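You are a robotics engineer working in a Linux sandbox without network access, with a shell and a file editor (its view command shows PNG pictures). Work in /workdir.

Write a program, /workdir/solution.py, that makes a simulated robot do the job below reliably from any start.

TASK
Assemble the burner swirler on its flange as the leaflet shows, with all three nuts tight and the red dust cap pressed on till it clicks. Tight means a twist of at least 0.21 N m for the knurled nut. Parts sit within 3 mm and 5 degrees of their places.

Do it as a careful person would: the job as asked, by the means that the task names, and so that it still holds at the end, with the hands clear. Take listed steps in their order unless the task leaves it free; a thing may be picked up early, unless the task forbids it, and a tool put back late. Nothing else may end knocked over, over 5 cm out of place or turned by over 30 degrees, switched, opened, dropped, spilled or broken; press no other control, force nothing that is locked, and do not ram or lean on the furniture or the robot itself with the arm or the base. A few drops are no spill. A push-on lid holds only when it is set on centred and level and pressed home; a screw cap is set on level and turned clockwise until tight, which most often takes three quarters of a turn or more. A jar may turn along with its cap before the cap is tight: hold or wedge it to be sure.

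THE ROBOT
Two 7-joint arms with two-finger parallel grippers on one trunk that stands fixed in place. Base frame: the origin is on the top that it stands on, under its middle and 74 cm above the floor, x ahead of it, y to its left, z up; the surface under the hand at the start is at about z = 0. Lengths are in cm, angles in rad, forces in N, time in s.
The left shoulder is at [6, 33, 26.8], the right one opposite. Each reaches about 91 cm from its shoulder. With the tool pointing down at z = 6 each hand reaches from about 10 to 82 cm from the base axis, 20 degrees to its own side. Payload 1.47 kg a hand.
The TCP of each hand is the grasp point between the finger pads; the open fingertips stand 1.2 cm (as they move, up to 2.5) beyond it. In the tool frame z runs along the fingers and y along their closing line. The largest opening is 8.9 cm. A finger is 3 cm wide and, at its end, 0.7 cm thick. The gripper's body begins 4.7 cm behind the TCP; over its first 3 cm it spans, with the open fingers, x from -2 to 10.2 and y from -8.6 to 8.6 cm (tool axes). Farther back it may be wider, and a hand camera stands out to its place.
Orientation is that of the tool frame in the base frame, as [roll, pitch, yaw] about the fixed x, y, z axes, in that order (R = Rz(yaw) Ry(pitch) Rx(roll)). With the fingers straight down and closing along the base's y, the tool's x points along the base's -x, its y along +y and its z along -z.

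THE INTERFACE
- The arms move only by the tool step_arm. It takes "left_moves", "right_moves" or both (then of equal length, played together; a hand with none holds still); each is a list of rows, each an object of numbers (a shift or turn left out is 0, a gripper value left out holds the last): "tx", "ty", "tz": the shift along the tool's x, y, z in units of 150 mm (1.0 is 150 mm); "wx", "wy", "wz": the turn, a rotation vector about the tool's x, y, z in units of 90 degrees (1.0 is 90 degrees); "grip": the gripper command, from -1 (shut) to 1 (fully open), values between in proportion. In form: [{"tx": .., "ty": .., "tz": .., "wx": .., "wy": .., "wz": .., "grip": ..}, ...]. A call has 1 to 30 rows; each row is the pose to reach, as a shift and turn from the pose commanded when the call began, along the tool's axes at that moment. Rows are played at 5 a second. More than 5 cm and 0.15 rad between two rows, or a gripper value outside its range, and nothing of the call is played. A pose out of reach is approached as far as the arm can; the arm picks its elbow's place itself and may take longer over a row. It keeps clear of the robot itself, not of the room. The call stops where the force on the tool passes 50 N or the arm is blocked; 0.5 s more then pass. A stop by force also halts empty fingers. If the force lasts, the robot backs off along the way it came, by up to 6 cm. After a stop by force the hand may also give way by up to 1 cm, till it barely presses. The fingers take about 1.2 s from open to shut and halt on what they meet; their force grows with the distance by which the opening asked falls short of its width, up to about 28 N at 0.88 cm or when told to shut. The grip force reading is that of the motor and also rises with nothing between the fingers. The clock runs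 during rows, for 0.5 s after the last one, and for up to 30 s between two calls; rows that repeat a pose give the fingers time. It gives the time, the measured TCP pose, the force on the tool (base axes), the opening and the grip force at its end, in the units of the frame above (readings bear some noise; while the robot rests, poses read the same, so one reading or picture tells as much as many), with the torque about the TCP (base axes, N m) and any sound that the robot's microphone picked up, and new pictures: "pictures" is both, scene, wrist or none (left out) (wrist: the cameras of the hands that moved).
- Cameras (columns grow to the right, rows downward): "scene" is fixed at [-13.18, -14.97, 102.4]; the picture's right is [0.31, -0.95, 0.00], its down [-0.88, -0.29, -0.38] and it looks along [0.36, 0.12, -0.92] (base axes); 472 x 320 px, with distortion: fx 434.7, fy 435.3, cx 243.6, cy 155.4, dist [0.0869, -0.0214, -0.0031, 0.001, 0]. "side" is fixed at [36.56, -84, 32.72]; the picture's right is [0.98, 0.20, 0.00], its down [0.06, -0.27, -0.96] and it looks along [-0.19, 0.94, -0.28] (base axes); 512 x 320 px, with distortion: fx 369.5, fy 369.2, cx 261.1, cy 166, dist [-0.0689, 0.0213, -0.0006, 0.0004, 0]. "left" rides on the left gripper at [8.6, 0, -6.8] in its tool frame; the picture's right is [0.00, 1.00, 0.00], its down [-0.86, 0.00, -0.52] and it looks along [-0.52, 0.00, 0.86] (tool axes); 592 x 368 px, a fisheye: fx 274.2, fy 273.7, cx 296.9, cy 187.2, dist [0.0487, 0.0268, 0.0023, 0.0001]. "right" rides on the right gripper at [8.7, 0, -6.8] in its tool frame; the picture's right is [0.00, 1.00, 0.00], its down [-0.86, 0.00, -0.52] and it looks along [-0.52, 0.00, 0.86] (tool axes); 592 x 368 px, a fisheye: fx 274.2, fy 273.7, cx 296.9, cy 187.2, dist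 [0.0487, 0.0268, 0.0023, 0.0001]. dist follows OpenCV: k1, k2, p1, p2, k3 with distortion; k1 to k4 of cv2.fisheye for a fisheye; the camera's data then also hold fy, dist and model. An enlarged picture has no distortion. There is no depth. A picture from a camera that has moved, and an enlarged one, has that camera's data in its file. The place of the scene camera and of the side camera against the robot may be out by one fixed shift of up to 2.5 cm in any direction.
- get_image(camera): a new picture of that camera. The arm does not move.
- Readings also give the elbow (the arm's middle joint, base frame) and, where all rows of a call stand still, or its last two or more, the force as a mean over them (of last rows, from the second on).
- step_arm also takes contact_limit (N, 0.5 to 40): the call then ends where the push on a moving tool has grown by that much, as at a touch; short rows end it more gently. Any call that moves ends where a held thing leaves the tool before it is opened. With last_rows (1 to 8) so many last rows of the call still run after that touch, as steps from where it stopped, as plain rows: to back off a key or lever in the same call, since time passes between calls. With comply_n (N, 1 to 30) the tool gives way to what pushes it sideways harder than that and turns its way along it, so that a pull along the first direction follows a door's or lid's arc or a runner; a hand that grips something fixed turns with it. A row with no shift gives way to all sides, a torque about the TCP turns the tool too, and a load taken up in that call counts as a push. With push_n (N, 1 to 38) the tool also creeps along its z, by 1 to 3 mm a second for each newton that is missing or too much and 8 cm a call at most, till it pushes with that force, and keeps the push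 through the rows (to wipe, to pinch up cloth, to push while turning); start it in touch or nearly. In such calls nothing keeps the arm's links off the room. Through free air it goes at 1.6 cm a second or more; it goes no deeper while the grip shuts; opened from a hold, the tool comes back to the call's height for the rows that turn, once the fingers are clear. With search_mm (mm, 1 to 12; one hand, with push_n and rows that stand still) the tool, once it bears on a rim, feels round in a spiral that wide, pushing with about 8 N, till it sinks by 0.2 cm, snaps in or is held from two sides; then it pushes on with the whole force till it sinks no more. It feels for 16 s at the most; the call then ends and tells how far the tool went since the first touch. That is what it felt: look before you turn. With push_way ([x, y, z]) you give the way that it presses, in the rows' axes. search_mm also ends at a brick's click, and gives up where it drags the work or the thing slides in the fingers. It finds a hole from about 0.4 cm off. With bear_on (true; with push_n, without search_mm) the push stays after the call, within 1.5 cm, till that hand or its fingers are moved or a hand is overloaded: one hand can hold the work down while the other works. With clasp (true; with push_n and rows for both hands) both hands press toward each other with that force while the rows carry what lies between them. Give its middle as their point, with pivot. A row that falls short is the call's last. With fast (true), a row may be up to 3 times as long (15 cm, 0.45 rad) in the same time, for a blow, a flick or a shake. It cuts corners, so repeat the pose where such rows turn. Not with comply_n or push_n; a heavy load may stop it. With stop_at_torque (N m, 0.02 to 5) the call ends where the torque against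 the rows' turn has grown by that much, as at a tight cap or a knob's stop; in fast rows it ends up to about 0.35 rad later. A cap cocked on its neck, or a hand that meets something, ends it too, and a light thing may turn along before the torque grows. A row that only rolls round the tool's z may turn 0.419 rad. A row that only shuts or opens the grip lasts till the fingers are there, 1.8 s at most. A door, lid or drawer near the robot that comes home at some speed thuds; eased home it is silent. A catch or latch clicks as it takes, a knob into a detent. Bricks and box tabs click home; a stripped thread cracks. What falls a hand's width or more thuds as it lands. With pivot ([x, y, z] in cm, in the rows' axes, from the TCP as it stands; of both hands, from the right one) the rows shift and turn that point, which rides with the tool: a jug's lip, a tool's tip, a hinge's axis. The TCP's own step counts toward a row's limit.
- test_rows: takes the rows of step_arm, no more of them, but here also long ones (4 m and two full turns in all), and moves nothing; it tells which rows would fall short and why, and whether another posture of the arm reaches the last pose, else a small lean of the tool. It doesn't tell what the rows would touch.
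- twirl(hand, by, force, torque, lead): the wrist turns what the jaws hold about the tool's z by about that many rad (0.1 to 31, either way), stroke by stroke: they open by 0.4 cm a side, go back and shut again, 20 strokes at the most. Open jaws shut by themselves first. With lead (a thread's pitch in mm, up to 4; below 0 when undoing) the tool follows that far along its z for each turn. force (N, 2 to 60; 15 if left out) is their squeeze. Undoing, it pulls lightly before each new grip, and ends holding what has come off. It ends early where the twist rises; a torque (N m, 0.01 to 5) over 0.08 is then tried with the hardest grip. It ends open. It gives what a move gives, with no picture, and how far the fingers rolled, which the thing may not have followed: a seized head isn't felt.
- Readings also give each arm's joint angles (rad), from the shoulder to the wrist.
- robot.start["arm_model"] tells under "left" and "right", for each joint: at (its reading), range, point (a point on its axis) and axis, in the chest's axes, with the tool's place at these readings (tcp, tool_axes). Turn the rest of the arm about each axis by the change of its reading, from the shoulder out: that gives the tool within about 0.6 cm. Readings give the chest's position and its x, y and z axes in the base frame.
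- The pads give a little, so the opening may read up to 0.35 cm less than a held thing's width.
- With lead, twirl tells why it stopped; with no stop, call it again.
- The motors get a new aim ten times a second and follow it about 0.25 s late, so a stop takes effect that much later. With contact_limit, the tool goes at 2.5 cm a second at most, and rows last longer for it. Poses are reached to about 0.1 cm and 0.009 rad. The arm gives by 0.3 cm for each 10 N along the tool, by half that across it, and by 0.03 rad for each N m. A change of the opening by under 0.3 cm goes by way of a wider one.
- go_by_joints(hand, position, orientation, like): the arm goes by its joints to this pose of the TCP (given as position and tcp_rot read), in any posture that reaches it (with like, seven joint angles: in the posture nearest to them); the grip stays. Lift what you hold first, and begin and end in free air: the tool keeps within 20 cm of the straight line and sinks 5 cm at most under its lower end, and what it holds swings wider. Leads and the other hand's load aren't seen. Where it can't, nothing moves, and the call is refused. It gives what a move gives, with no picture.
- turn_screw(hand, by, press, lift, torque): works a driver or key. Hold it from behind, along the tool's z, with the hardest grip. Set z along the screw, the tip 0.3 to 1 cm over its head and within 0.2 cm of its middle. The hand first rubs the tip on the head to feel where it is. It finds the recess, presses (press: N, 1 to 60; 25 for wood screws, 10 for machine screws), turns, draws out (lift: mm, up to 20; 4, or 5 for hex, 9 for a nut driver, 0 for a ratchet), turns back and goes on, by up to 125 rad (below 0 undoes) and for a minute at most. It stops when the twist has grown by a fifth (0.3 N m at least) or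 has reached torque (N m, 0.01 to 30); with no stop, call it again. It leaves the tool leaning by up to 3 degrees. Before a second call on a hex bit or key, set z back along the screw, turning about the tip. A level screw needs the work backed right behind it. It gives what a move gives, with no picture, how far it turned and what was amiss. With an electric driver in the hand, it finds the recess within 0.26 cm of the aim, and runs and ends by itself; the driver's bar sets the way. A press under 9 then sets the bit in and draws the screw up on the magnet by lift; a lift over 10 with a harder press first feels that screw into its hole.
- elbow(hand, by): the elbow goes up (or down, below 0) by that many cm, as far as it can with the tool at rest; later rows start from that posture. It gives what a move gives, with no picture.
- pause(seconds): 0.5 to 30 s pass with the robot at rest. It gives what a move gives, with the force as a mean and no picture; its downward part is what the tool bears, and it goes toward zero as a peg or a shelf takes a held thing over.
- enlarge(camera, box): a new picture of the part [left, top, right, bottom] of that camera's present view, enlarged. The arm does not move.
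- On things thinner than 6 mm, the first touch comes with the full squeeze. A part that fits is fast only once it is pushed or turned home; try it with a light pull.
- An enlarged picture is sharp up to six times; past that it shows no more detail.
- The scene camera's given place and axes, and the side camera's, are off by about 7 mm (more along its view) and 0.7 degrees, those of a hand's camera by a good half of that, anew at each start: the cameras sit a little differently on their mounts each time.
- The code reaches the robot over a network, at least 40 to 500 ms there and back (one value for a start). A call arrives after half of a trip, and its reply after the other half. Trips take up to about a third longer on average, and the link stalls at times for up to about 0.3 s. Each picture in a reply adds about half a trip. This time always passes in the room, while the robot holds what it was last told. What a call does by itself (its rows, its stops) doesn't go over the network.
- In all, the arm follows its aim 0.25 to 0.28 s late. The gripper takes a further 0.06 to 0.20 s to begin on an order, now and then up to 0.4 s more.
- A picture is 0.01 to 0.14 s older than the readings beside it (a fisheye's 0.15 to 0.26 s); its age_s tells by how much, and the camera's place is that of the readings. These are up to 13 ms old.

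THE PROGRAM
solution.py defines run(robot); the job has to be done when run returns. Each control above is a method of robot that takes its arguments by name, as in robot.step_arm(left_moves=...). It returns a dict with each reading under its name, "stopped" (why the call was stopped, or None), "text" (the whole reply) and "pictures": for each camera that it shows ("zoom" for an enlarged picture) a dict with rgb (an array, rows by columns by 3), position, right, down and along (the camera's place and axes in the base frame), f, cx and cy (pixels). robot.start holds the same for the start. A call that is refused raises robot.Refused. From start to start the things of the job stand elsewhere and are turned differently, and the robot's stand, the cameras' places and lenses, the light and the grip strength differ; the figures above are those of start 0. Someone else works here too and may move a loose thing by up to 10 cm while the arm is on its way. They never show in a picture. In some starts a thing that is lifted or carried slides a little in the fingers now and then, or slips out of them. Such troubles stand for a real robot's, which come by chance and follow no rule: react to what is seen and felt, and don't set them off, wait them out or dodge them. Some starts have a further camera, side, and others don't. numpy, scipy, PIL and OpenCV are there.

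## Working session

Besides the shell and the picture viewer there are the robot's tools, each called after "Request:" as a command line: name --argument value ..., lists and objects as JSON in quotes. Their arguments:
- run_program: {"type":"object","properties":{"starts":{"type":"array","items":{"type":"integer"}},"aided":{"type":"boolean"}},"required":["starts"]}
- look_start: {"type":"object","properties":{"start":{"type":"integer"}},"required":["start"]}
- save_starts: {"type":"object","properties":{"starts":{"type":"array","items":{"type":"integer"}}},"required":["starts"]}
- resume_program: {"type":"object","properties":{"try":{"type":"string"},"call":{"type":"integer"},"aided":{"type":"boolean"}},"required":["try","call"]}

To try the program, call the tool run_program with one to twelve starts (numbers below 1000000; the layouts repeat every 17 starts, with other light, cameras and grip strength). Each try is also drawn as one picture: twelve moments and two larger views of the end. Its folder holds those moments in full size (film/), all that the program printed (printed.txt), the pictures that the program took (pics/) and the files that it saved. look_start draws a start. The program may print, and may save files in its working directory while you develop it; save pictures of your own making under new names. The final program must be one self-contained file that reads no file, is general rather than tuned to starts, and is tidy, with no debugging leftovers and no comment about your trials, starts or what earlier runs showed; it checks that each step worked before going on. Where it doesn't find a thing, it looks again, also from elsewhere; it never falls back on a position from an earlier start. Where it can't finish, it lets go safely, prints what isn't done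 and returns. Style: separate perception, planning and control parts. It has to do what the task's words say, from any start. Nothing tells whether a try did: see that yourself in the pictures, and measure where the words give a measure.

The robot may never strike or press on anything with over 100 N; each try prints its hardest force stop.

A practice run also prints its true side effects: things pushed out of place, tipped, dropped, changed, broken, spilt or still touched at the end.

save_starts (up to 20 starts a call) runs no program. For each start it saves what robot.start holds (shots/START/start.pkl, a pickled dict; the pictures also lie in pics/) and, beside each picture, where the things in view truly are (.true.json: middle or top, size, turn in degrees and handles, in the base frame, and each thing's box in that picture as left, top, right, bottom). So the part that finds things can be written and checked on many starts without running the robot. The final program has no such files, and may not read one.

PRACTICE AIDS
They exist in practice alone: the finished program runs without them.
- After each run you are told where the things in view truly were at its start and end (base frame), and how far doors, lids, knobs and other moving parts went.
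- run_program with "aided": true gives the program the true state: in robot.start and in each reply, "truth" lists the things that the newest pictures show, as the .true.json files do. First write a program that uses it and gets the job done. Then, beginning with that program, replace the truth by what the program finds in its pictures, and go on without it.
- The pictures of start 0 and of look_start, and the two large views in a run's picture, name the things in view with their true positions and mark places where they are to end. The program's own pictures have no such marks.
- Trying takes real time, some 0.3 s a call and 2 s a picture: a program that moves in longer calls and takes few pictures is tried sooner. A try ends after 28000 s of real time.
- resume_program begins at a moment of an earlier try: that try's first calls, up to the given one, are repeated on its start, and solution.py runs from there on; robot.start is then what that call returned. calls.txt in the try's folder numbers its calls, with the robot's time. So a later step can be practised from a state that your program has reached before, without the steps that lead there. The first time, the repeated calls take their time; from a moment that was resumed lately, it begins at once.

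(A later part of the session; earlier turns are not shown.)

```bash
cd /workdir && cat src/25_survey.py src/30_planning.py
```

```text
# ======================================================================
# Perception, from above: the table, what stands in the way, and where the parts are
# ======================================================================

ENOUGH_DETAIL = 5.0     # pixels per cm


def blueness(rgb):
    return (rgb[..., 2] - rgb[..., 0]) / (rgb[..., 2] + rgb[..., 0] + 20)


def table_blueness(views):
    """The table's top is the bluest large area in a camera's pictures."""
    bins = np.arange(-0.3, 0.6, 0.005)
    counts = np.histogram([blueness(view.rgb) for view in views], bins)[0]
    shares = ndimage.gaussian_filter1d(counts / counts.sum(), 2)
    return bins[np.nonzero((shares == ndimage.maximum_filter1d(shares, 7)) & (shares > 0.01))[0][-1]]


def local_mean(values, mask, blur):
    small = np.dstack([values * mask[..., None], mask])
    small = cv2.resize(small, None, fx=0.25, fy=0.25, interpolation=cv2.INTER_AREA)
    small = cv2.GaussianBlur(small, (0, 0), blur / 4) + 0.01 * cv2.GaussianBlur(small, (0, 0), blur) + 1e-6
    return cv2.resize(small[..., :-1] / small[..., -1:], mask.shape[::-1])


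def colour_masks(view):
    """Where a wide picture shows bare table and each colour of the parts, judged against the table nearby."""
    rgb = cv2.GaussianBlur(view.rgb, (0, 0), 0.7) + 2
    bare = np.abs(blueness(rgb) - view.camera.blue) < 0.06
    for blur in (40, 16):
        relative = rgb / local_mean(rgb, bare.astype(np.float32), blur)
        light = relative.mean(2)
        bare &= light > 0.68
    warmth = np.log(relative[..., 0] / relative[..., 2]) - 0.36     # 0 for grey
    yellow = np.log(relative[..., 1] / relative[..., 2]) - 0.16
    warm, plain = warmth > 0.25, ~bare & (warmth < 0.25) & (warmth > -0.28)
    pale = np.clip((light - 0.4) / 0.25, 0, 1)
    return {"bare": bare, "red": warm & (yellow < 0.15 * warmth), "brass": warm & (yellow > 0.53 * warmth),
            "copper": warm & (yellow > 0.12 * warmth) & (yellow < 0.58 * warmth),
            "grey": plain * pale, "black": plain * np.clip((0.8 - light) / 0.25, 0, 1)}


def unscreened(view):
    """Where the picture does not show the robot itself."""
    mask = np.ones(view.rgb.shape[:2], np.uint8)
    middles = apply(inverse(view.eye()), view.robot[:, :3])
    for middle, pixel, radius in zip(middles, view.lens.project(middles), view.robot[:, 3]):
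        distance = np.linalg.norm(middle)
        if middle[2] > 0.25 * distance and distance > radius + 2:
            size = view.lens.focal[0] * np.arcsin(min(1.0, (radius + 8 / distance) / distance))
            cv2.circle(mask, tuple(pixel.astype(int)), int(size), 0, -1)
    return mask > 0


def detail_at(points, eye, lens, screens):
    """How many pixels come to a cm of the table at each point; 0 where it is hidden or seen too flatly."""
    ray = eye - points
    distance = np.linalg.norm(ray, axis=-1)
    steep = np.maximum(ray[..., 2] / distance, 0)
    hidden = screens.hides(points.reshape(-1, 3), eye).reshape(steep.shape)
    return lens.focal[0] * np.sqrt(steep) / distance * (steep > 0.42) * ~hidden


class TopView:
    """A level area as some wide views show it together. T is the pose of its corner."""

    def __init__(self, views, T, size, cell, screens=None):
        self.views, self.T, self.cell, self.screens = views, T, cell, screens or Shape()
        self.shape = tuple(4 * int(np.ceil(length / cell / 4)) for length in size)
        self.cells = self.place(np.moveaxis(np.indices(self.shape), 0, -1))
        self.masks = [{"free": unscreened(view), **colour_masks(view)} for view in views]
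        bare, self.details = self.layers("bare", 0.0)
        self.detail = self.details.max(0)
        self.bare = (bare * (self.details > 0.4 * self.detail)).max(0)

    def place(self, index, z=0.0):
        index = np.asarray(index, float)
        return apply(self.T, np.concatenate([self.cell * index, np.full(index.shape[:-1] + (1,), z)], -1))

    def layers(self, colour, z):
        """Each view's mask of a colour laid on the level z, and that view's detail there."""
        coarse = self.place(4 * np.moveaxis(np.indices(np.array(self.shape) // 4), 0, -1) + 1.5, z)
        layers = []
        for view, masks in zip(self.views, self.masks):
            detail = detail_at(coarse, view.eye()[:3, 3], view.lens, self.screens)
            fine = cv2.resize(np.dstack([view.pixels(coarse), detail]).astype(np.float32), self.shape[::-1])
            image = np.dstack([masks[colour], masks["free"]]).astype(np.float32)
            laid = cv2.remap(image, fine[..., :2].copy(), None, cv2.INTER_LINEAR)
            layers.append((laid[..., 0], fine[..., 2] * (laid[..., 1] > 0.99)))
        return np.moveaxis(np.array(layers), 1, 0)

    def table(self):
        """The pose of a corner of the table's top, and its size."""
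        bare = cv2.morphologyEx((self.bare > 0.5).astype(np.uint8), cv2.MORPH_OPEN, np.ones((5, 5)))
        _, labels, stats, _ = cv2.connectedComponentsWithStats(bare)
        cells = self.cells[labels == 1 + stats[1:, cv2.CC_STAT_AREA].argmax()]
        middle, size, degrees = cv2.minAreaRect(cells[:, :2].astype(np.float32))
        return standing(*middle, 0, np.radians(degrees)) @ standing(-size[0] / 2, -size[1] / 2), np.array(size)

    def match(self, kind):
        """At each cell: how well a kind's footprint is covered, has its colour and is ringed by bare table; at which yaw."""
        def mean(image, mask):
            return cv2.filter2D(image, -1, (mask / mask.sum()).astype(np.float32), borderType=cv2.BORDER_CONSTANT)

        steps = span(kind.radius + 2, self.cell)
        points = np.stack(np.meshgrid(steps, steps, [0.0], indexing="ij"), -1)[:, :, 0]
        best, best_yaw = np.zeros(self.shape, np.float32), np.zeros(self.shape)
        for yaw in np.arange(0, PI, 0.7 / kind.radius) if kind.oblong else [0.0]:
            gap = kind.footprint(points @ about(2, yaw))
            covered, ringed = mean(1 - self.bare, gap < 0), mean(self.bare, (gap > 0.6) & (gap < 1.4))
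            score = covered ** 4 * ringed
            if kind.colour:
                shares, details = self.layers(kind.colour, 0.55 * kind.height)
                share = (shares * details ** 4).sum(0) / ((details ** 4).sum(0) + 1e-6)
                score = mean(share, gap < 0) ** 2 * np.minimum(2.5 * covered, 1) * np.clip(2.5 * ringed - 1.3, 0, 1)
            best_yaw[score > best] = yaw
            best = np.maximum(best, score)
        return best, best_yaw

    def find(self, kind, count, known=()):
        """Up to count things of a kind, other than those known."""
        score, yaw = self.match(kind)
        found = []
        while len(found) < count:
            for thing in [*known, *found]:
                score[thing.kind.footprint(apply(inverse(thing.T), self.cells)) < 0.5 * min(kind.radius, 3)] = 0
                score[np.linalg.norm(self.cells - thing.T[:3, 3], axis=-1) < thing.kind.hole + 1] = 0
            index = np.unravel_index(score.argmax(), self.shape)
            if score[index] < (0.15 if kind.colour else 0.35):
                break
            found.append(Thing(kind, standing(*self.place(index), yaw_of(self.T) + yaw[index])))
            found[-1].score = score[index]
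        return found

    def best_view(self, thing):
        near = np.linalg.norm(self.cells - thing.T[:3, 3], axis=-1) < thing.kind.radius
        return self.views[self.details[:, near].mean(1).argmax()]

    def wanting(self, screens):
        """Points of the table, 3 cm apart, that no view shows well enough, and how much detail they lack."""
        step = int(3 / self.cell)
        points, detail = self.cells[::step, ::step], self.detail[::step, ::step]
        wanted = (detail < ENOUGH_DETAIL) & (screens.distance(points) > 1.5)
        return points[wanted], ENOUGH_DETAIL - detail[wanted]

    def clutter(self, known):
        """On a 1 cm grid, the distance to the large covered areas that the known things do not account for."""
        covered = (self.bare < 0.5) & (self.detail > 0)
        for thing in known:
            covered &= thing.kind.footprint(apply(inverse(thing.T), self.cells)) > 1.5
        side = int(7 / self.cell)
        covered = ndimage.binary_opening(covered, np.ones((side, side)))
        gaps = np.minimum(ndimage.distance_transform_edt(~covered) * self.cell, 99) if covered.any() else covered + 99.0
        return ndimage.zoom(gaps, self.cell, order=1)


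def surroundings(table, size):
    """Walls along the table's edges ahead of the robot and to its left; something low some way beyond the others."""
    solids, middle = Shape(), table @ standing(*size / 2)
    for quarter in range(4):
        edge = middle @ standing(0, 0, 0, quarter * PI / 2) @ standing(size[quarter % 2] / 2, 0)
        away, height = (0, 200) if abs(wrap(yaw_of(edge) - PI / 5)) < PI / 2 else (12, 15)
        solids += block(100, 400, -50, height).at(edge @ standing(50 + away, 0))
    return solids


def map_room(views, feet, wanted, known=()):
    """The room as wide views show it, with up to so many more things of each wanted kind; and its top view.

    feet: where the robot itself stands on the table."""
    table, size = TopView(views, standing(-45, -85), (160, 200), 0.6).table()
    leaflets = TopView(views, table, size, 0.6).find(LEAFLET, 1)
    for leaflet in leaflets:
        leaflet.T = leaflet.T @ standing(0, 0, 0, PI * (leaflet.T[:2, 0] @ leaflet.T[:2, 3] < 0))
    screens = sum((leaflet.solid() for leaflet in leaflets), Shape())
    top = TopView(views, table, size, 0.3, screens)
    things = list(known)
    for kind, count in wanted:
        things += top.find(kind, count, things + leaflets + feet)
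    return Room(table, size, surroundings(table, size) + screens, top.clutter(things + leaflets + feet), things), top


# ======================================================================
# Planning: what is in the way, which posture reaches a pose, and by which route
# ======================================================================

@dataclass
class Reach:
    """A posture for the first of some poses, the room left round the arm in all of them, and its cost."""
    T: np.ndarray
    q: np.ndarray
    clearance: float
    cost: float


def ball_gaps(middles, radii, others):
    """For each posture, the least gap between its balls (n, m, 3) and other balls, fixed or per posture."""
    squares = ((middles ** 2).sum(-1)[..., None] + (others[..., :3] ** 2).sum(-1)[..., None, :]
               - 2 * middles @ np.swapaxes(others[..., :3], -1, -2))
    return (np.sqrt(np.maximum(squares, 0)) - radii[:, None] - others[..., None, :, 3]).min((1, 2))


def body_balls(arm, q, opening):
    frames = arm.frames(q)
    hand = hand_balls(opening)
    return np.vstack([np.c_[arm.balls(frames)[0], arm.radii], arm.column,
                      np.c_[apply(arm.tool(q), hand[:, :3]), hand[:, 3]]])


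class Planner:
    """Plans for one arm while the other stands still."""

    ROLLS = np.arange(-2.9, 2.95, 0.145)
    AMPLE = 3.0   # more clearance than this is worth nothing

    def __init__(self, arm, room, other_balls, opening, load=None, touched=()):
        """load: points of what the hand holds, in the tool's frame; touched: things that the hand may be at."""
        self.arm, self.room = arm, room
        self.fixed = np.vstack([pole_balls(), other_balls + [0, 0, 0, 1.5]])
        self.hand = hand_balls(opening)
        if load is not None:
            self.hand = np.vstack([self.hand, np.c_[load, np.zeros(len(load))]])
        self.solids = [(thing, thing.solid()) for thing in room.things if thing not in touched]

    def hand_clearance(self, R, p):
        """The room left round the hand at tool poses R (n, 3, 3), p (n, 3)."""
        middles, radii = p[:, None] + self.hand[:, :3] @ R.transpose(0, 2, 1), self.hand[:, 3]
        gaps = self.room.distance(middles)
        for thing, solid in self.solids:
            near = np.linalg.norm(middles - thing.T[:3, 3], axis=-1) < thing.kind.radius + 14
            if near.any():
                gaps[near] = np.minimum(gaps[near], 2 * solid.distance(middles[near]) - radii[np.nonzero(near)[1]] - 0.5)
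        gaps = np.minimum((gaps - radii).min(1), ball_gaps(middles, radii, np.vstack([self.fixed, self.arm.column])))
        return np.where((middles[..., 2] - radii).min(1) < -0.1, -9.0, gaps)

    def arm_clearance(self, q):
        """The room left round the links, and between the hand and the upper arm, in postures (n, 7)."""
        arm, frames = self.arm, self.arm.frames(q)
        middles, (R, p) = arm.balls(frames), frames[7]
        bulky = self.hand[self.hand[:, 3] > 1]
        outer = np.concatenate([middles[:, arm.links > 4], p[:, None] + bulky[:, :3] @ R.transpose(0, 2, 1)], 1)
        outer_radii = np.r_[arm.radii[arm.links > 4], bulky[:, 3]]
        upper = np.concatenate([middles, np.broadcast_to(arm.radii[:, None], (len(p), len(arm.radii), 1))], -1)
        return np.min([(np.minimum(self.room.distance(middles), middles[..., 2] - 8) - arm.radii).min(1),
                       ball_gaps(middles, arm.radii, self.fixed),
                       ball_gaps(outer, outer_radii, arm.column[:5]),
                       ball_gaps(outer, outer_radii, upper[:, :6])], 0)

    def clearance(self, q):
        return np.minimum(self.arm_clearance(q), self.hand_clearance(*self.arm.frames(q)[7]))

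    def reach(self, poses, near, turn=0.0):
        """The best posture that passes through poses, and can roll the tool on by turn; None if there is none."""
        arm, stack = self.arm, np.array(poses)
        hand = self.hand_clearance(stack[:, :3, :3], stack[:, :3, 3]).min()
        if hand < 0:
            return None
        q = np.array([arm.postures(T, self.ROLLS) for T in poses])
        q = q[:, np.isfinite(q).all((0, 2))]
        q = q[:, (np.abs(q - q[0]).max((0, 2)) < 1.2) & (np.abs(q[0, :, 4]) < 2.0)
              & (np.abs(q[0, :, 6] + turn * arm.signs[6]) < 2.9)]
        if not q.size:
            return None
        clearance = np.minimum(hand, self.arm_clearance(q.reshape(-1, 7)).reshape(q.shape[:2]).min(0))
        to_limit = np.minimum(q - arm.limits[:, 0], arm.limits[:, 1] - q).min((0, 2))
        cost = (np.maximum(self.AMPLE - clearance, 0) ** 2 + 0.8 * q[0, :, 4] ** 2 + 0.25 * np.abs(q[0, :, 2])
                + 0.15 * np.abs(q[0] - near).max(1) + 8 * np.maximum(0.25 - to_limit, 0)
                + 6 * np.maximum(0.9 - q[:, :, 3].min(0), 0) + 4 * np.abs(q - q[0]).max((0, 2)) ** 2)
        cost[clearance < 0] = np.inf
        best = cost.argmin()
        return Reach(poses[0], q[0, best], clearance[best], cost[best]) if np.isfinite(cost[best]) else None

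    def free(self, a, b, margin):
        """Whether the straight way between two postures keeps the margin, or what its ends have."""
        count = int(np.abs(b - a).max() / 0.035) + 4
        clearance = self.clearance(a + (b - a) * np.linspace(0, 1, count)[:, None])
        share = np.linspace(0, 1, count)
        ease = margin * np.abs(b - a).max() / 0.25
        needed = np.minimum(margin, np.minimum(clearance[0] + ease * share, clearance[-1] + ease * (1 - share)) - 0.4)
        return (clearance >= needed).all()

    def route(self, start, goal, barred=()):
        """Postures that lead from start to goal by straight moves of the joints."""
        for margin in (2.0, 0.7):
            if ((tuple(start), tuple(goal)) not in barred) and self.free(start, goal, margin):
                return [goal]
            nodes = np.array([start, goal] + self.waypoints(start, goal, margin))
            cost = 0.6 + np.abs(nodes[:, None] - nodes).max(-1)
            cost += 0.02 * self.arm.frames(nodes)[7][1][:, 2]
            known = set()
            while True:
                length, before = dijkstra(np.where(np.isfinite(cost), cost, 0), indices=0, return_predecessors=True)
                if not np.isfinite(length[1]):
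                    break
                path = [1]
                while path[0] != 0:
                    path.insert(0, before[path[0]])
                for leg in zip(path, path[1:]):
                    a, b = nodes[list(leg)]
                    if leg not in known and ((tuple(a), tuple(b)) in barred or not self.free(a, b, margin)):
                        cost[leg] = np.inf
                        break
                    known.add(leg)
                else:
                    return list(nodes[path[1:]])
        raise Failed("no free way for the arm")

    def waypoints(self, start, goal, margin):
        """Postures over, and drawn back from, both ends of a move, and some in the open between them."""
        arm, nodes = self.arm, []
        for q in (start, goal, (start + goal) / 2):
            T = arm.tool(q)
            out = unit((T[:3, 3] - arm.shoulder) * [1, 1, 0])
            shifts = [h * UP for h in (4, 9, 16, 26)] + [-8 * T[:3, 2]]
            shifts += [h * UP + d * out for h in (6, 18) for d in (-12, 10)]
            for shift in shifts:
                options = arm.postures(moved(T, shift), q[6] + np.linspace(-0.6, 0.6, 9))
                if np.isfinite(options).any():
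                    nodes.append(options[np.nanargmin(np.abs(options - q).sum(1))])
            azimuth = np.arctan2(out[1], out[0])
            for roll in (0.0, q[6]):
                for lean, bend in ((-1.05, 2.3), (-0.65, 2.2), (-0.2, 1.9)):
                    nodes.append(np.array([azimuth * arm.signs[0], lean, 0, bend, 0, PI - bend - lean, roll]))
        nodes = np.array(nodes)
        nodes = nodes[((nodes > arm.limits[:, 0]) & (nodes < arm.limits[:, 1])).all(1)]
        return list(nodes[self.clearance(nodes) >= margin])


def cheapest(options):
    return min((option for option in options if option), key=lambda option: option.cost, default=None)


def plan_rest(planner, near, flange):
    """A posture in which an arm waits, drawn in and away from the flange."""
    foot = planner.arm.shoulder * [1, 1, 0]
    toward = np.arctan2(*(flange.T[:3, 3] - foot)[1::-1])
    options = []
    for turn in np.radians(np.arange(-120, 121, 15)):
        for heading in toward + turn + np.array([0, PI / 2, -PI / 2]):
            option = planner.reach([pose(foot + polar(23, toward + turn, 36), pointing_down(heading))], near)
            if option:
                option.cost += abs(turn) - 0.15 * min(apart(option.T, flange.T), 38) - 0.05 * min(abs(option.T[1, 3]), 35)
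                options.append(option)
    return cheapest(options)


def rank_viewpoints(camera, arm, points, lacking, screens):
    """Tool poses, best first, with how much detail each would add at points of the table that lack it."""
    ranked = []
    for radius in (22, 36, 50):
        for azimuth in np.arange(-5, 6) * PI / 7:
            for heading in azimuth + np.radians([-135, -45, 45, 135]):
                T = pose(arm.shoulder * [1, 1, 0] + polar(radius, azimuth, 32), pointing_down(heading))
                eye = T @ camera.mount
                shown = camera.lens.shows(apply(inverse(eye), points), border=12)
                detail = detail_at(points[shown], eye[:3, 3], camera.lens, screens + finger_shape(8.9).at(T))
                ranked.append((np.clip(detail - (ENOUGH_DETAIL - lacking[shown]), 0, lacking[shown]).sum(), T))
    return sorted(ranked, key=lambda entry: -entry[0])
```

```bash
cd /workdir && cat src/40_control.py src/50_survey_moves.py dev/lib.py dev/f_cal.py dev/build.py
```

```text
# ======================================================================
# Control: one hand's moves, readings and pictures
# ======================================================================

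class Rig:
    """The robot, its newest readings, and its two hands."""

    def __init__(self, robot):
        self.robot, self.readings, self.heard = robot, robot.start, []
        self.room = Room()
        self.hands = [Hand(self, name) for name in HANDS]
        self.feet = [Thing(POLE_FOOT, pose())] + [Thing(ARM_FOOT, standing(*h.arm.shoulder[:2])) for h in self.hands]

    def call(self, control, **arguments):
        reply = getattr(self.robot, control)(**arguments)
        if "clock" in reply and "left_position" in reply:
            self.readings = reply
        if reply.get("heard"):
            self.heard.append(str(reply["heard"]))
        return reply


class Hand:
    def __init__(self, rig, name):
        start = rig.robot.start
        self.rig, self.name = rig, name
        self.arm = Arm(start["arm_model"][name], start["chest position"])
        self.aim = self.tool()          # the pose last commanded
        self.camera = Camera(start["pictures"][name], self.aim)
        self.load = None                # the Thing that it holds, with its pose in the tool's frame
        self.rest = None                # where it waits while the other hand works
        self.still = True

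    def reading(self, name):
        return np.array(self.rig.readings[f"{self.name}_{name}"], float)

    def tool(self):
        return pose(self.reading("position"), Rotation.from_euler("xyz", self.reading("tcp_rot")).as_matrix())

    def joints(self):
        return self.reading("joint angles")

    def opening(self):
        return float(self.reading("opening"))

    def other(self):
        return next(hand for hand in self.rig.hands if hand is not self)

    def balls(self, q=None):
        return body_balls(self.arm, self.joints() if q is None else q, self.opening())

    def planner(self, opening=None, load=None, touched=(), other_at=None, alone=False):
        balls = self.other().arm.column if alone else self.other().balls(other_at)
        load = load or self.load
        return Planner(self.arm, self.rig.room, balls, self.opening() if opening is None else opening,
                       load and load.solid().points[::4], touched)

    # ---- moves

    def travel(self, q, touched=()):
        """Goes by the joints, round what is in the way, to the posture q."""
        planner, barred, start = self.planner(touched=touched), set(), self.joints()
        for _ in range(8):
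            for goal in planner.route(start, q, barred):
                T = self.arm.tool(goal)
                try:
                    reply = self.rig.call("go_by_joints", hand=self.name, position=T[:3, 3].tolist(), like=goal.tolist(),
                                          orientation=Rotation.from_matrix(T[:3, :3]).as_euler("xyz").tolist())
                except self.rig.robot.Refused:
                    barred.add((tuple(start), tuple(goal)))
                    break
                self.aim, self.still, start = T, False, goal
                if reply["stopped"]:
                    self.aim = self.tool()
                    raise Failed(f"the {self.name} arm was stopped: {reply['stopped']}")
            else:
                return
        raise Failed(f"the {self.name} arm refuses that posture")

    def visit(self, T):
        """Travels to a pose if it can be reached; returns whether it can."""
        option = self.planner().reach([T], self.joints())
        if option:
            self.travel(option.q)
        return bool(option)

    def retire(self):
        if np.abs(self.joints() - self.rest).max() > 0.2:
            self.travel(self.rest)

    def rows(self, T, step, turn=0.14):
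        way = inverse(self.aim) @ T
        shift, spin = way[:3, 3], Rotation.from_matrix(way[:3, :3]).as_rotvec()
        count = int(max(1, np.ceil(np.linalg.norm(shift) / step), np.ceil(np.linalg.norm(spin) / turn)))
        return [row(shift * i / count, spin * i / count) for i in range(1, count + 1)]

    def play(self, rows, **options):
        self.still = False
        return self.rig.call("step_arm", **{f"{self.name}_moves": rows}, **options)

    def move(self, T, step=3.0, **options):
        """Goes straight to T; returns whether it got there without a stop."""
        rows = self.rows(T, step)
        if len(rows) > 30:
            way = inverse(self.aim) @ T
            half = self.aim @ twist(np.r_[way[:3, 3], Rotation.from_matrix(way[:3, :3]).as_rotvec()] / 2)
            return self.move(half, step, **options) and self.move(T, step, **options)
        stopped = self.play(rows, **options)["stopped"]
        here = self.tool()
        if stopped and "row's line" in stopped:
            way = unit(T[:3, 3] - self.aim[:3, 3])
            self.aim = pose(self.aim[:3, 3] + way * (way @ (here - self.aim)[:3, 3]), here[:3, :3])
        elif stopped or np.linalg.norm((here - T)[:3, 3]) > 0.7:
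            self.aim = here
        else:
            self.aim = T
            return True
        return False

    def grip(self, opening):
        self.play([{"grip": float(np.clip(opening / 4.45 - 1, -1, 1))}])

    def settle(self):
        if not self.still:
            self.rig.call("pause", seconds=0.5)
            self.still = True

    # ---- pictures

    def look(self, points=None):
        """A view of all that the camera sees, or an enlarged one round points."""
        self.settle()
        lens, tool = self.camera.lens, self.tool()
        if points is None:
            picture = self.rig.call("get_image", camera=self.name)["pictures"][self.name]
        else:
            pixels = np.clip(lens.project(apply(inverse(tool @ self.camera.mount), points)), 0, lens.size)
            half = np.clip(np.ptp(pixels, axis=0).max() / 2 + 8, 50, lens.size.min() / 2)
            middle = np.clip((pixels.min(0) + pixels.max(0)) / 2, half, lens.size - half)
            box = [int(round(edge)) for edge in (*(middle - half), *(middle + half))]
            picture = self.rig.call("enlarge", camera=self.name, box=box)["pictures"]["zoom"]
        return View(picture, self.camera, tool, self.opening(), np.vstack([pole_balls(), self.balls(), self.other().balls()]))


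def row(shift=(0, 0, 0), spin=(0, 0, 0)):
    return dict(zip(("tx", "ty", "tz", "wx", "wy", "wz"), [*map(float, np.divide(shift, 15)), *map(float, np.divide(spin, PI / 2))]))


# ======================================================================
# Control: looking round
# ======================================================================

# Places close to the robot and high over the table from which each hand looks first, and its turns there.
LOOKOUTS = {"right": ((18, -14, 36), (135, 45, -45, -135)), "left": ((30, 30, 36), (-135, -45, 45, 135))}


def draw_in(hand):
    """Lifts the hand and brings it toward its shoulder, which is safe before anything is known of the room."""
    foot = hand.arm.shoulder * [1, 1, 0]
    out = (hand.aim[:3, 3] - foot) * [1, 1, 0]
    hand.move(raised(hand.aim, 36 - hand.aim[2, 3]), 4.5)
    hand.move(moved(hand.aim, -out * max(0, 1 - 30 / np.linalg.norm(out))), 4.5)


def circle_round(hand, position, turns, points=None):
    """Views from one place, with the camera turned by each of turns (degrees) from the way the arm reaches."""
    azimuth = np.arctan2(*(position - hand.arm.shoulder)[1::-1])
    return [hand.look(points) for turn in turns if hand.visit(pose(position, pointing_down(azimuth + np.radians(turn))))]


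def look_round(rig):
    views = []
    for hand in rig.hands[::-1]:
        own = circle_round(hand, np.array(LOOKOUTS[hand.name][0], float), LOOKOUTS[hand.name][1])
        hand.camera.blue = table_blueness(own)
        views += own
    return views


def calibrate_hand(hand, flange):
    """Finds how the hand's camera sits on its mount, from views of the flange."""
    hand.other().retire()
    frame = apply(flange.T, (circle(10.4, 0) + circle(9.2, 7)).points)
    views = circle_round(hand, flange.T[:3, 3] + 30 * UP, (-120, 0, 120), frame)
    views += circle_round(hand, flange.T[:3, 3] + 16 * UP, (135, 45, -45, -135), frame)
    if len(views) < 3:
        raise Failed(f"the {hand.name} hand cannot look at the flange from enough sides")
    for reach in (1.5, 0.3):
        fits = [locate(view, FLANGE.shape, flange.T, reach, PI / 3) for view in views[:3]]
        flange.T, quality = calibrate(hand.camera, views, FLANGE.shape, max(fits, key=lambda fit: fit[1])[0])
    if quality < 0.7:
        raise Failed(f"the {hand.name} camera does not show the flange clearly")


def look_further(rig, views, top, count):
    """Adds up to count views of those parts of the table that the views so far show poorly."""
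    room = rig.room
    screens = sum((foot.solid() for foot in rig.feet), room.fixtures)
    for _ in range(count):
        points, lacking = top.wanting(room.fixtures + sum((foot.solid() for foot in rig.feet), Shape()))
        ranked = [(gain, T, hand) for hand in rig.hands
                  for gain, T in rank_viewpoints(hand.camera, hand.arm, points, lacking, screens) if gain > 25]
        for gain, T, hand in sorted(ranked, key=lambda entry: -entry[0]):
            if hand.planner(other_at=hand.other().rest).reach([T], hand.joints()):
                hand.other().retire()
                if hand.visit(T):
                    print("gain", gain, hand.name, T[:3, 3])
                    views.append(hand.look())
                    break
        else:
            return
        top = TopView(views, room.table, room.size, 0.6, room.fixtures)


def survey(rig):
    """Maps the room, calibrates both cameras and finds the things of the job."""
    for hand in rig.hands:
        draw_in(hand)
    views = look_round(rig)
    rig.room, top = map_room(views, rig.feet, KIT[:1])
    if not rig.room.things:
        raise Failed("the flange was not found")
    flange = rig.room.things[0]
    for hand in rig.hands:
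        hand.rest = plan_rest(hand.planner(alone=True), hand.joints(), flange).q
    for hand in rig.hands:
        calibrate_hand(hand, flange)
    rig.room, top = map_room(views, rig.feet, KIT[1:], [flange])
    look_further(rig, views, top, 5)
    rig.room, top = map_room(views, rig.feet, KIT[1:], [flange])
import glob,pickle,sys,time
for _f in sorted(glob.glob('/workdir/src/*.py')): exec(compile(open(_f).read(),_f,'exec'))
np.set_printoptions(precision=2,suppress=True,linewidth=170)
def rundir(n): return glob.glob(f'/workdir/runs/{n:03d}_*')[0]
def sheet(ims,cols,w=None,path='/workdir/tmp/a.png'):
    if w: ims=[cv2.resize(i,(w,int(i.shape[0]*w/i.shape[1])),interpolation=cv2.INTER_AREA) for i in ims]
    H=max(i.shape[0] for i in ims); W=max(i.shape[1] for i in ims); rows=-(-len(ims)//cols)
    o=np.zeros((rows*H,cols*W,3),np.uint8)
    for k,i in enumerate(ims): o[k//cols*H:k//cols*H+i.shape[0],k%cols*W:k%cols*W+i.shape[1]]=i if i.ndim==3 else i[...,None]
    cv2.imwrite(path,o[:,:,::-1])
def survey(n,run='01[678]'):
    return pickle.load(open(sorted(glob.glob(f'/workdir/runs/{run}_start{n}/survey.pkl'))[0],'rb'))
SURVEYS=list(range(17))+[17,19,23,33]
def readtool(r,h): return pose(r[h+'_position'],Rotation.from_euler('xyz',r[h+'_tcp_rot']).as_matrix())
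def load_views(n,run='01[678]'):
    d=survey(n,run); st=d['start']
    cams={h:Camera(st['pictures'][h],readtool(st,h)) for h in HANDS}
    arms={h:Arm(st['arm_model'][h],st['chest position']) for h in HANDS}
    views=[]
    for e in d['log']:
        r=e['readings']; h=e['hand']
        v=View(e['pic'],cams[h],readtool(r,h),r[h+'_opening']); v.hand=h; v.tag=e['tag']
        v.robot=np.vstack([pole_balls()]+[body_balls(arms[k],np.array(r[k+'_joint angles']),r[k+'_opening']) for k in HANDS])
        views.append(v)
    for h in HANDS: cams[h].blue=table_blueness([v for v in views if v.hand==h and v.tag=='s1'])
    return d,cams,arms,views
def truth_of(d,name): return [t for t in d['truth'] if name in t['name']]
def peak(tv,kind,inside):
    s,y=tv.match(kind,inside); i=np.unravel_index(s.argmax(),s.shape)
    return standing(*tv.place(i),yaw_of(tv.T)+y[i]),s[i]
def draw(view,pts,im=None,col=(0,255,0),r=1):
    im=np.ascontiguousarray(view.rgb.astype(np.uint8)) if im is None else im
    ok=view.shows(pts)
    for p in view.pixels(pts[ok]): cv2.circle(im,(int(p[0]*16),int(p[1]*16)),int(r*16),col,-1,cv2.LINE_AA,4)
    return im
def wire(shape):
    out=[]
    for M,h in shape.blocks:
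        for ax in range(3):
            o=[a for a in range(3) if a!=ax]
            for s1 in(-1,1):
                for s2 in(-1,1):
                    p=np.zeros((40,3)); p[:,ax]=np.linspace(-h[ax],h[ax],40); p[:,o[0]]=s1*h[o[0]]; p[:,o[1]]=s2*h[o[1]]; out.append(apply(M,p))
    return np.vstack(out)
def calibrated(n,run):
    d,cams,arms,views=load_views(n,run)
    room,top=map_room(views[:8],KIT[:1]); F=room.things[0].T
    for h in HANDS:
        vs=[v for v in views if v.hand==h and v.tag=='cal']
        if vs:
            best=max([locate(v,FLANGE.shape,F,1.2,PI/3) for v in vs[:2]],key=lambda f:f[1])
            calibrate(cams[h],vs,FLANGE.shape,best[0])
    return d,cams,arms,[v for v in views if v.tag!='cal']

NAMES={'burner flange':FLANGE,'hub cone':CONE,'fuel nozzle':NOZZLE,'outlet cover':COVER,'copper seal ring':RING,'knurled nut':NUT}
def report(d,room):
    out=[]
    for th in room.things:
        ts=[t for t in d['truth'] if NAMES.get(t['name']) is th.kind]
        e=min([np.linalg.norm(th.T[:2,3]-t['centre'][:2]) for t in ts],default=9)
        out.append('%s %.2f %s'%(th.kind.name.split()[-1],getattr(th,'score',0),'%.1f'%e if e<2 else th.T[:2,3].round(1)))
    return ' | '.join(out)
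def run(robot):
    import pickle,time,traceback
    rig=Rig(robot); L,R=rig.hands; log=[]; truth={}
    call=rig.call
    def spy(control,**a):
        r=call(control,**a)
        for t in r.get('truth') or []: truth[(t['name'],round(t['centre'][0]),round(t['centre'][1]))]=t
        if control in('get_image','enlarge'):
            log.append(dict(tag='cal' if control=='enlarge' else 's1' if len(log)<8 else 's2',hand=a['camera'],pic=list(r['pictures'].values())[0],readings={k:v for k,v in rig.readings.items() if k not in('pictures','truth')}))
        return r
    rig.call=spy
    try:
        survey(rig)
        print([(t.kind.name,t.T[:2,3].round(1).tolist()) for t in rig.room.things])
    except Exception as e: traceback.print_exc(); print('FAILED',e)
    finally:
        pickle.dump(dict(start=robot.start,log=log,truth=list(truth.values())),open('survey.pkl','wb'))
        print('cpu',time.process_time(),'clock',rig.readings['clock'])
import glob,sys
s=''.join(open(f).read() for f in sorted(glob.glob('/workdir/src/*.py')))
for f in sys.argv[1:]: s+='\n\n'+open(f).read()
open('/workdir/solution.py','w').write(s)
```

```bash
cd /workdir && cat layouts.txt | head -80; ls runs | tail -30; cat dev/exp.py
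```

```text
4.12.0 2.3.5
== 0 [36.52, 14.15, 33.0] [3.142, 0.0, -3.142] [42.46, -18.43, 26.13] [3.141, 0.0, 3.141] [0.0, -0.01, 26.8] [6.0, 33.0, 0.0] [6.0, -33.0, 0.0] {'scene': ((320, 472, 3), 434.7, 'radial', [np.float64(-13.18), np.float64(-14.97), np.float64(102.4)])} [('left', 274.2, (368, 592, 3), 'fisheye'), ('right', 274.2, (368, 592, 3), 'fisheye')]
    burner flange [18.9, 6.2, 3.5] [18.8, 18.8, 7.0] 82.0 0 []
    copper seal ring [1.7, 23.7, 0.5] [5.6, 5.6, 0.9] -18.0 0 []
    fuel nozzle [15.9, 49.0, 1.6] [2.0, 2.0, 3.2] -150.0 0 []
    hub cone [30.0, 27.7, 1.6] [3.4, 3.4, 3.2] -17.0 0 []
    knurled nut [1.6, -18.8, 0.8] [2.8, 2.8, 1.6] 71.0 0 []
    knurled nut [15.0, -31.4, 0.8] [2.8, 2.8, 1.6] 96.0 0 []
    outlet cover [23.0, -16.9, 2.0] [16.5, 16.4, 4.0] -88.0 0 []
    swirl vane [17.1, 23.1, 3.2] [3.2, 0.5, 4.0] 0.0 0 []
    swirl vane [17.1, 26.7, 3.2] [3.2, 0.5, 4.0] 0.0 0 []
    swirl vane [17.1, 30.3, 3.2] [3.2, 0.5, 4.0] 0.0 0 []
    swirl vane [17.1, 33.9, 3.2] [3.2, 0.5, 4.0] 0.0 0 []
    swirl vane [22.5, 21.3, 3.2] [3.2, 0.5, 4.0] 0.0 0 []
    swirl vane [22.5, 24.9, 3.2] [3.2, 0.5, 4.0] 0.0 0 []
    swirl vane [22.5, 28.5, 3.2] [3.2, 0.5, 4.0] 0.0 0 []
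    swirl vane [22.5, 32.1, 3.2] [3.2, 0.5, 4.0] 0.0 0 []
    swirl vane [22.5, 35.7, 3.2] [3.2, 0.5, 4.0] 0.0 0 []
== 1 [43.6, 40.31, 26.51] [3.142, 0.0, 3.141] [38.89, -4.53, 30.03] [3.141, 0.0, -3.141] [-0.02, -0.01, 26.8] [6.0, 33.0, 0.0] [6.0, -33.0, 0.0] {'scene': ((320, 472, 3), 419.2, 'radial', [np.float64(68.0), np.float64(32.4), np.float64(142.08)])} [('left', 274.2, (368, 592, 3), 'fisheye'), ('right', 274.2, (368, 592, 3), 'fisheye')]
    burner flange [36.1, 14.5, 3.5] [18.8, 18.8, 7.0] -133.0 0 []
    copper seal ring [67.9, 55.8, 0.5] [5.6, 5.6, 0.9] 32.0 0 []
    fuel nozzle [43.2, 25.9, 1.6] [2.0, 2.0, 3.2] -67.0 0 []
    hub cone [49.0, 48.4, 1.6] [3.4, 3.4, 3.2] 81.0 0 []
    knurled nut [5.7, -9.9, 0.8] [2.8, 2.8, 1.6] 157.0 0 []
    knurled nut [17.0, 22.4, 0.8] [2.8, 2.8, 1.6] -113.0 0 []
    outlet cover [22.4, -1.3, 2.0] [16.5, 16.4, 4.0] 138.0 0 []
    swirl vane [49.7, 31.1, 3.2] [3.2, 0.5, 4.0] -36.0 0 []
    swirl vane [51.8, 34.0, 3.2] [3.2, 0.5, 4.0] -36.0 0 []
    swirl vane [53.0, 26.5, 3.2] [3.2, 0.5, 4.0] -36.0 0 []
    swirl vane [54.0, 36.9, 3.2] [3.2, 0.5, 4.0] -36.0 0 []
    swirl vane [55.1, 29.4, 3.2] [3.2, 0.5, 4.0] -36.0 0 []
    swirl vane [56.1, 39.8, 3.2] [3.2, 0.5, 4.0] -36.0 0 []
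    swirl vane [57.3, 32.3, 3.2] [3.2, 0.5, 4.0] -36.0 0 []
    swirl vane [59.4, 35.2, 3.2] [3.2, 0.5, 4.0] -36.0 0 []
    swirl vane [61.5, 38.1, 3.2] [3.2, 0.5, 4.0] -36.0 0 []
== 2 [6.86, 73.05, 30.25] [3.141, 0.0, 3.141] [45.6, 7.97, 24.76] [-3.142, 0.0, 3.14] [0.0, -0.01, 26.79] [6.0, 33.0, 0.0] [6.0, -33.0, 0.0] {'scene': ((320, 472, 3), 187.9, 'radial', [np.float64(-9.0), np.float64(2.88), np.float64(75.66)])} [('left', 274.2, (368, 592, 3), 'fisheye'), ('right', 274.2, (368, 592, 3), 'fisheye')]
    burner flange [31.0, 19.7, 3.5] [18.8, 18.8, 7.0] 177.0 0 []
    copper seal ring [31.0, 62.3, 0.5] [5.6, 5.6, 0.9] -150.0 0 []
    fuel nozzle [20.6, 77.4, 1.6] [2.0, 2.0, 3.2] 156.0 0 []
    hub cone [4.7, 45.3, 1.6] [3.4, 3.4, 3.2] 145.0 0 []
    knurled nut [9.8, 24.9, 0.8] [2.8, 2.8, 1.6] -155.0 0 []
    knurled nut [41.3, 4.3, 0.8] [2.8, 2.8, 1.6] 57.0 0 []
    outlet cover [22.5, -1.5, 2.0] [16.5, 16.4, 4.0] -12.0 0 []
    swirl vane [21.1, 45.7, 3.2] [3.2, 0.5, 4.0] 17.0 0 []
    swirl vane [22.2, 42.2, 3.2] [3.2, 0.5, 4.0] 17.0 0 []
    swirl vane [23.2, 38.8, 3.2] [3.2, 0.5, 4.0] 17.0 0 []
    swirl vane [24.3, 35.4, 3.2] [3.2, 0.5, 4.0] 17.0 0 []
    swirl vane [25.8, 49.0, 3.2] [3.2, 0.5, 4.0] 17.0 0 []
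    swirl vane [26.8, 45.5, 3.2] [3.2, 0.5, 4.0] 17.0 0 []
    swirl vane [27.9, 42.1, 3.2] [3.2, 0.5, 4.0] 17.0 0 []
    swirl vane [28.9, 38.6, 3.2] [3.2, 0.5, 4.0] 17.0 0 []
    swirl vane [30.0, 35.2, 3.2] [3.2, 0.5, 4.0] 17.0 0 []
== 3 [34.43, 30.91, 34.67] [-3.141, 0.0, -3.142] [46.1, -3.91, 35.23] [-3.141, 0.0, -3.141] [-0.0, 0.01, 26.8] [6.0, 33.0, 0.0] [6.0, -33.0, 0.0] {'scene': ((320, 472, 3), 193.6, 'radial', [np.float64(-8.14), np.float64(2.05), np.float64(76.12)])} [('left', 274.2, (368, 592, 3), 'fisheye'), ('right', 274.2, (368, 592, 3), 'fisheye')]
    burner flange [30.4, 15.8, 3.5] [18.8, 18.8, 7.0] -82.0 0 []
    copper seal ring [14.1, 47.5, 0.5] [5.6, 5.6, 0.9] 52.0 0 []
    fuel nozzle [16.7, 28.9, 1.6] [2.0, 2.0, 3.2] -170.0 0 []
    hub cone [37.3, 59.5, 1.6] [3.4, 3.4, 3.2] -9.0 0 []
    knurled nut [31.4, 1.5, 0.8] [2.8, 2.8, 1.6] -165.0 0 []
    knurled nut [50.0, -31.8, 0.8] [2.8, 2.8, 1.6] -119.0 0 []
    outlet cover [43.5, -9.9, 2.0] [16.5, 16.4, 4.0] 178.0 0 []
    swirl vane [26.4, 41.8, 3.2] [3.2, 0.5, 4.0] 32.0 0 []
    swirl vane [28.3, 38.8, 3.2] [3.2, 0.5, 4.0] 32.0 0 []
    swirl vane [30.1, 46.2, 3.2] [3.2, 0.5, 4.0] 32.0 0 []
    swirl vane [30.3, 35.7, 3.2] [3.2, 0.5, 4.0] 32.0 0 []
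    swirl vane [32.0, 43.2, 3.2] [3.2, 0.5, 4.0] 32.0 0 []
    swirl vane [32.2, 32.7, 3.2] [3.2, 0.5, 4.0] 32.0 0 []
    swirl vane [33.9, 40.1, 3.2] [3.2, 0.5, 4.0] 32.0 0 []
    swirl vane [35.8, 37.1, 3.2] [3.2, 0.5, 4.0] 32.0 0 []
    swirl vane [37.7, 34.0, 3.2] [3.2, 0.5, 4.0] 32.0 0 []
== 4 [6.87, 73.03, 34.21] [-3.141, 0.0, 3.141] [46.26, 0.4, 30.77] [-3.141, 0.0, 3.141] [-0.02, -0.01, 26.8] [6.0, 33.0, 0.0] [6.0, -33.0, 0.0] {'scene': ((320, 472, 3), 247.8, 'radial', [np.float64(-9.27), np.float64(2.63), np.float64(75.42)])} [('left', 274.2, (368, 592, 3), 'fisheye'), ('right', 274.2, (368, 592, 3), 'fisheye')]
    burner flange [27.1, 17.9, 3.5] [18.8, 18.8, 7.0] -115.0 0 []
    copper seal ring [11.0, 58.4, 0.5] [5.6, 5.6, 0.9] 14.0 0 []
    fuel nozzle [19.1, 62.3, 1.6] [2.0, 2.0, 3.2] 14.0 0 []
    hub cone [34.4, 34.0, 1.6] [3.4, 3.4, 3.2] 179.0 0 []
    knurled nut [20.9, -2.3, 0.8] [2.8, 2.8, 1.6] -166.0 0 []
    knurled nut [41.0, -19.3, 0.8] [2.8, 2.8, 1.6] -33.0 0 []
    outlet cover [12.8, -15.1, 2.0] [16.5, 16.4, 4.0] 178.0 0 []
    swirl vane [20.2, 46.9, 3.2] [3.2, 0.5, 4.0] 6.0 0 []
    swirl vane [20.5, 43.3, 3.2] [3.2, 0.5, 4.0] 6.0 0 []
    swirl vane [20.8, 39.7, 3.2] [3.2, 0.5, 4.0] 6.0 0 []
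013_start15
014_start15
015_start15
016_start6
017_start0
017_start1
017_start10
017_start11
017_start12
017_start2
017_start3
017_start4
017_start5
017_start7
017_start8
017_start9
018_start13
018_start14
018_start15
018_start16
018_start17
018_start19
018_start23
018_start33
019_start0
019_start16
019_start19
019_start6
020_start16
020_start19
from geo import *
from kin import Kin
def tip(w): return 1.2+np.sqrt(5.5**2-(3.5465-(8.9-w)*.49)**2)-4.204
def G(w): return w/4.45-1
PROF=dict(nut=([(.46,0),(.85,0),(.85,.55),(1.36,.55),(1.36,1.6),(.46,1.6)],[3,4,5],[3]),
 cap=([(0,0),(2.55,0),(2.55,1.5),(0,1.5)],[1,2],[1]))
class X(Bot):
    def __init__(s,robot):
        super().__init__(robot); s.k={h:Kin(robot.start['arm_model'][h]) for h in('left','right')} if 'arm_model' in robot.start else None
        if s.k is None:
            m=pickle.load(open('/workdir/shots/15/start.pkl','rb'))['arm_model']; s.k={h:Kin(m[h]) for h in m}
    def say(s,h,tag,r):
        print(f"{tag:10s} t={r['clock']} p={r[h+'_position']} rot={r[h+'_tcp_rot']} F={r[h+'_force']} M={r[h+'_moment']} w={r[h+'_opening']} gf={r[h+'_finger_force']}",r['stopped'],[ (k,v) for k,v in r.items() if not k.startswith(('left','right','chest','clock','text','stopped','pictures','truth'))],flush=True)
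    def go(s,h,p,yaw):
        sg=1 if h=='right' else -1; az=np.arctan2(p[1]+33*sg,p[0]-6); w=(az-yaw+np.pi)%(2*np.pi)-np.pi
        q=s.k[h].ik(np.array(p,float),down(yaw),[sg*az,0,0,2.3,0,.8,sg*w],np.array([1,1,.1,1,1,1,1]))
        r=s.joints(h,p,down(yaw),q); s.say(h,'go',r)
    def rel(s,h,p,R=None,step=4.5,tag='move',**kw):
        if R is None: R=s.cmd[h][1]
        s.cmd[h]=s.pose(h); r=s.move(h,p,R,step,**kw); s.cmd[h]=(np.array(p,float),R); s.say(h,tag,r); return r
    def servo(s,h,p,R):
        for i in range(3):
            s.rel(h,p,R,tag='servo')
            if np.linalg.norm(s.pose(h)[0]-p)<0.025: break
    def g(s,h,w): s.say(h,'grip',s.grip(h,max(-1,G(w))))
    def wait(s,h): s.say(h,'pause',s.take(s.r.pause(seconds=0.5)))
    def find(s,h,kind,c):
        s.wait(h); s.look(h,[c[0],c[1],1],4,kind); v=V(s.log[-1],'tcp'); pr,wh,sil=PROF[kind]
        def model(x):
            o=np.array([x[0],x[1],0]); P,T,m=rev_edges(pr,wh,v.cam(CAL15[h])[0]-o,48,sil); return [(v,CAL15[h],P+o,T,m)]
        x,r=fit(model,c,(40,30,20,10,6,4,3)); print('found',kind,x,np.median(abs(r[0]))); return x
    def pick(s,h,c,yaw,ztip,w,extra=1.4,up=16):
        s.g(h,w+extra); s.go(h,[c[0],c[1],12],yaw); z=ztip+tip(w)
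        s.servo(h,np.array([c[0],c[1],z]),down(yaw)); s.g(h,0); s.rel(h,[c[0],c[1],up],down(yaw)); return z
    def put(s,h,c,yaw,z,pre,lim=6,up=18,tag=''):
        s.go(h,[c[0],c[1],up],yaw); s.servo(h,np.array([c[0],c[1],z+pre]),down(yaw))
        s.wait(h); s.look(h,[c[0],c[1],z-2],5,'held'+tag)
        print('   want z',z); s.rel(h,[c[0],c[1],z-.3],down(yaw),step=.3,tag='insert',contact_limit=lim); s.wait(h)
    def leave(s,h,w,up=18):
        s.g(h,w); p,R=s.pose(h); s.rel(h,[p[0],p[1],up])
F=np.array([35.21,16.26]); FY=np.radians(-74.45)
def pol(r,a): return F+r*np.array([np.cos(a),np.sin(a)])
def wrap(a): return (a+np.pi)%(2*np.pi)-np.pi
```

View /workdir/start0/pics/000_scene.png

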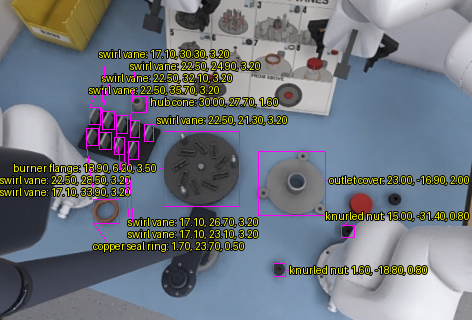

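```bash
cd /workdir && ls runs/013_start15 runs/009_start15 | head -30; for r in 009 010 011 012 013 014 015; do echo == $r; wc -l runs/${r}_start15/printed.txt; done; grep -n -i -B6 -A8 "snap" runs/01[0-5]_start15/printed.txt | cut -c1-230 | head -40
```

```text
runs/009_start15:
calls.txt
film
film.png
log.pkl
pics
printed.txt
solution.py

runs/013_start15:
calls.txt
film
film.png
log.pkl
pics
printed.txt
solution.py
== 009
81 runs/009_start15/printed.txt
== 010
36 runs/010_start15/printed.txt
== 011
63 runs/011_start15/printed.txt
== 012
23 runs/012_start15/printed.txt
== 013
51 runs/013_start15/printed.txt
== 014
37 runs/014_start15/printed.txt
== 015
52 runs/015_start15/printed.txt
runs/015_start15/printed.txt-40-press      t=730.9 p=[35.26, 16.4, 10.78] rot=[3.136, 0.003, 0.522] F=[0.0, -0.9, 4.7] M=[-0.08, 0.08, -0.04] w=5.2 gf=21.3 None []
runs/015_start15/printed.txt-41-press      t=732.0 p=[35.23, 16.37, 10.64] rot=[3.134, 0.004, 0.524] F=[-2.6, -1.8, 6.7] M=[-0.08, 0.03, -0.04] w=5.2 gf=21.5 None []
runs/015_start15/printed.txt-42-press      t=733.2 p=[35.23, 16.38, 10.63] rot=[3.134, 0.004, 0.524] F=[-3.0, -4.1, 9.3] M=[-0.12, 0.04, -0.01] w=5.2 gf=21.8 None []
runs/015_start15/printed.txt-43-press      t=734.3 p=[35.22, 16.38, 10.61] rot=[3.134, 0.002, 0.526] F=[-3.5, -6.1, 12.2] M=[-0.11, 0.04, 0.04] w=5.2 gf=21.5 None []
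runs/015_start15/printed.txt-44-press      t=735.5 p=[35.21, 16.38, 10.58] rot=[3.136, -0.002, 0.525] F=[-6.1, -6.5, 14.7] M=[-0.16, 0.02, 0.02] w=5.2 gf=21.3 None []
runs/015_start15/printed.txt-45-press      t=736.6 p=[35.26, 16.38, 10.29] rot=[3.136, -0.003, 0.524] F=[-4.4, -5.0, 12.9] M=[-0.1, 0.03, 0.02] w=5.2 gf=22.0 None []
runs/015_start15/printed.txt:46:press      t=737.8 p=[35.27, 16.38, 9.93] rot=[3.136, -0.003, 0.522] F=[-3.7, -3.8, 11.1] M=[-0.06, 0.02, -0.03] w=5.2 gf=21.4 None [('heard', 'snap')]
runs/015_start15/printed.txt-47-press      t=738.9 p=[35.28, 16.39, 9.93] rot=[3.135, 0.0, 0.52] F=[-4.6, -8.0, 16.1] M=[-0.14, 0.1, -0.05] w=5.2 gf=21.6 None []
runs/015_start15/printed.txt-48-press      t=740.0 p=[35.27, 16.39, 9.92] rot=[3.136, -0.004, 0.52] F=[-3.5, -6.2, 16.7] M=[-0.16, 0.08, -0.01] w=5.2 gf=21.6 None []
runs/015_start15/printed.txt-49-press      t=741.2 p=[35.34, 16.4, 9.69] rot=[3.138, -0.006, 0.52] F=[-3.4, -5.8, 15.9] M=[-0.13, 0.08, -0.07] w=5.17 gf=20.8 None []
runs/015_start15/printed.txt-50-grip       t=743.3 p=[35.34, 16.4, 9.69] rot=[3.138, -0.005, 0.518] F=[0.2, 0.0, -0.2] M=[-0.01, 0.02, 0.01] w=6.99 gf=0.0 None []
runs/015_start15/printed.txt-51-move       t=744.6 p=[35.15, 16.26, 17.02] rot=[3.136, 0.005, 0.527] F=[0.1, -0.1, 0.5] M=[0.01, 0.0, 0.01] w=6.99 gf=0.1 None []
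runs/015_start15/printed.txt-52-pause      t=745.8 p=[35.15, 16.26, 16.98] rot=[3.136, 0.007, 0.527] F=[0.3, 0.0, 0.5] M=[-0.02, 0.01, 0.03] w=6.99 gf=0.1 None []
```

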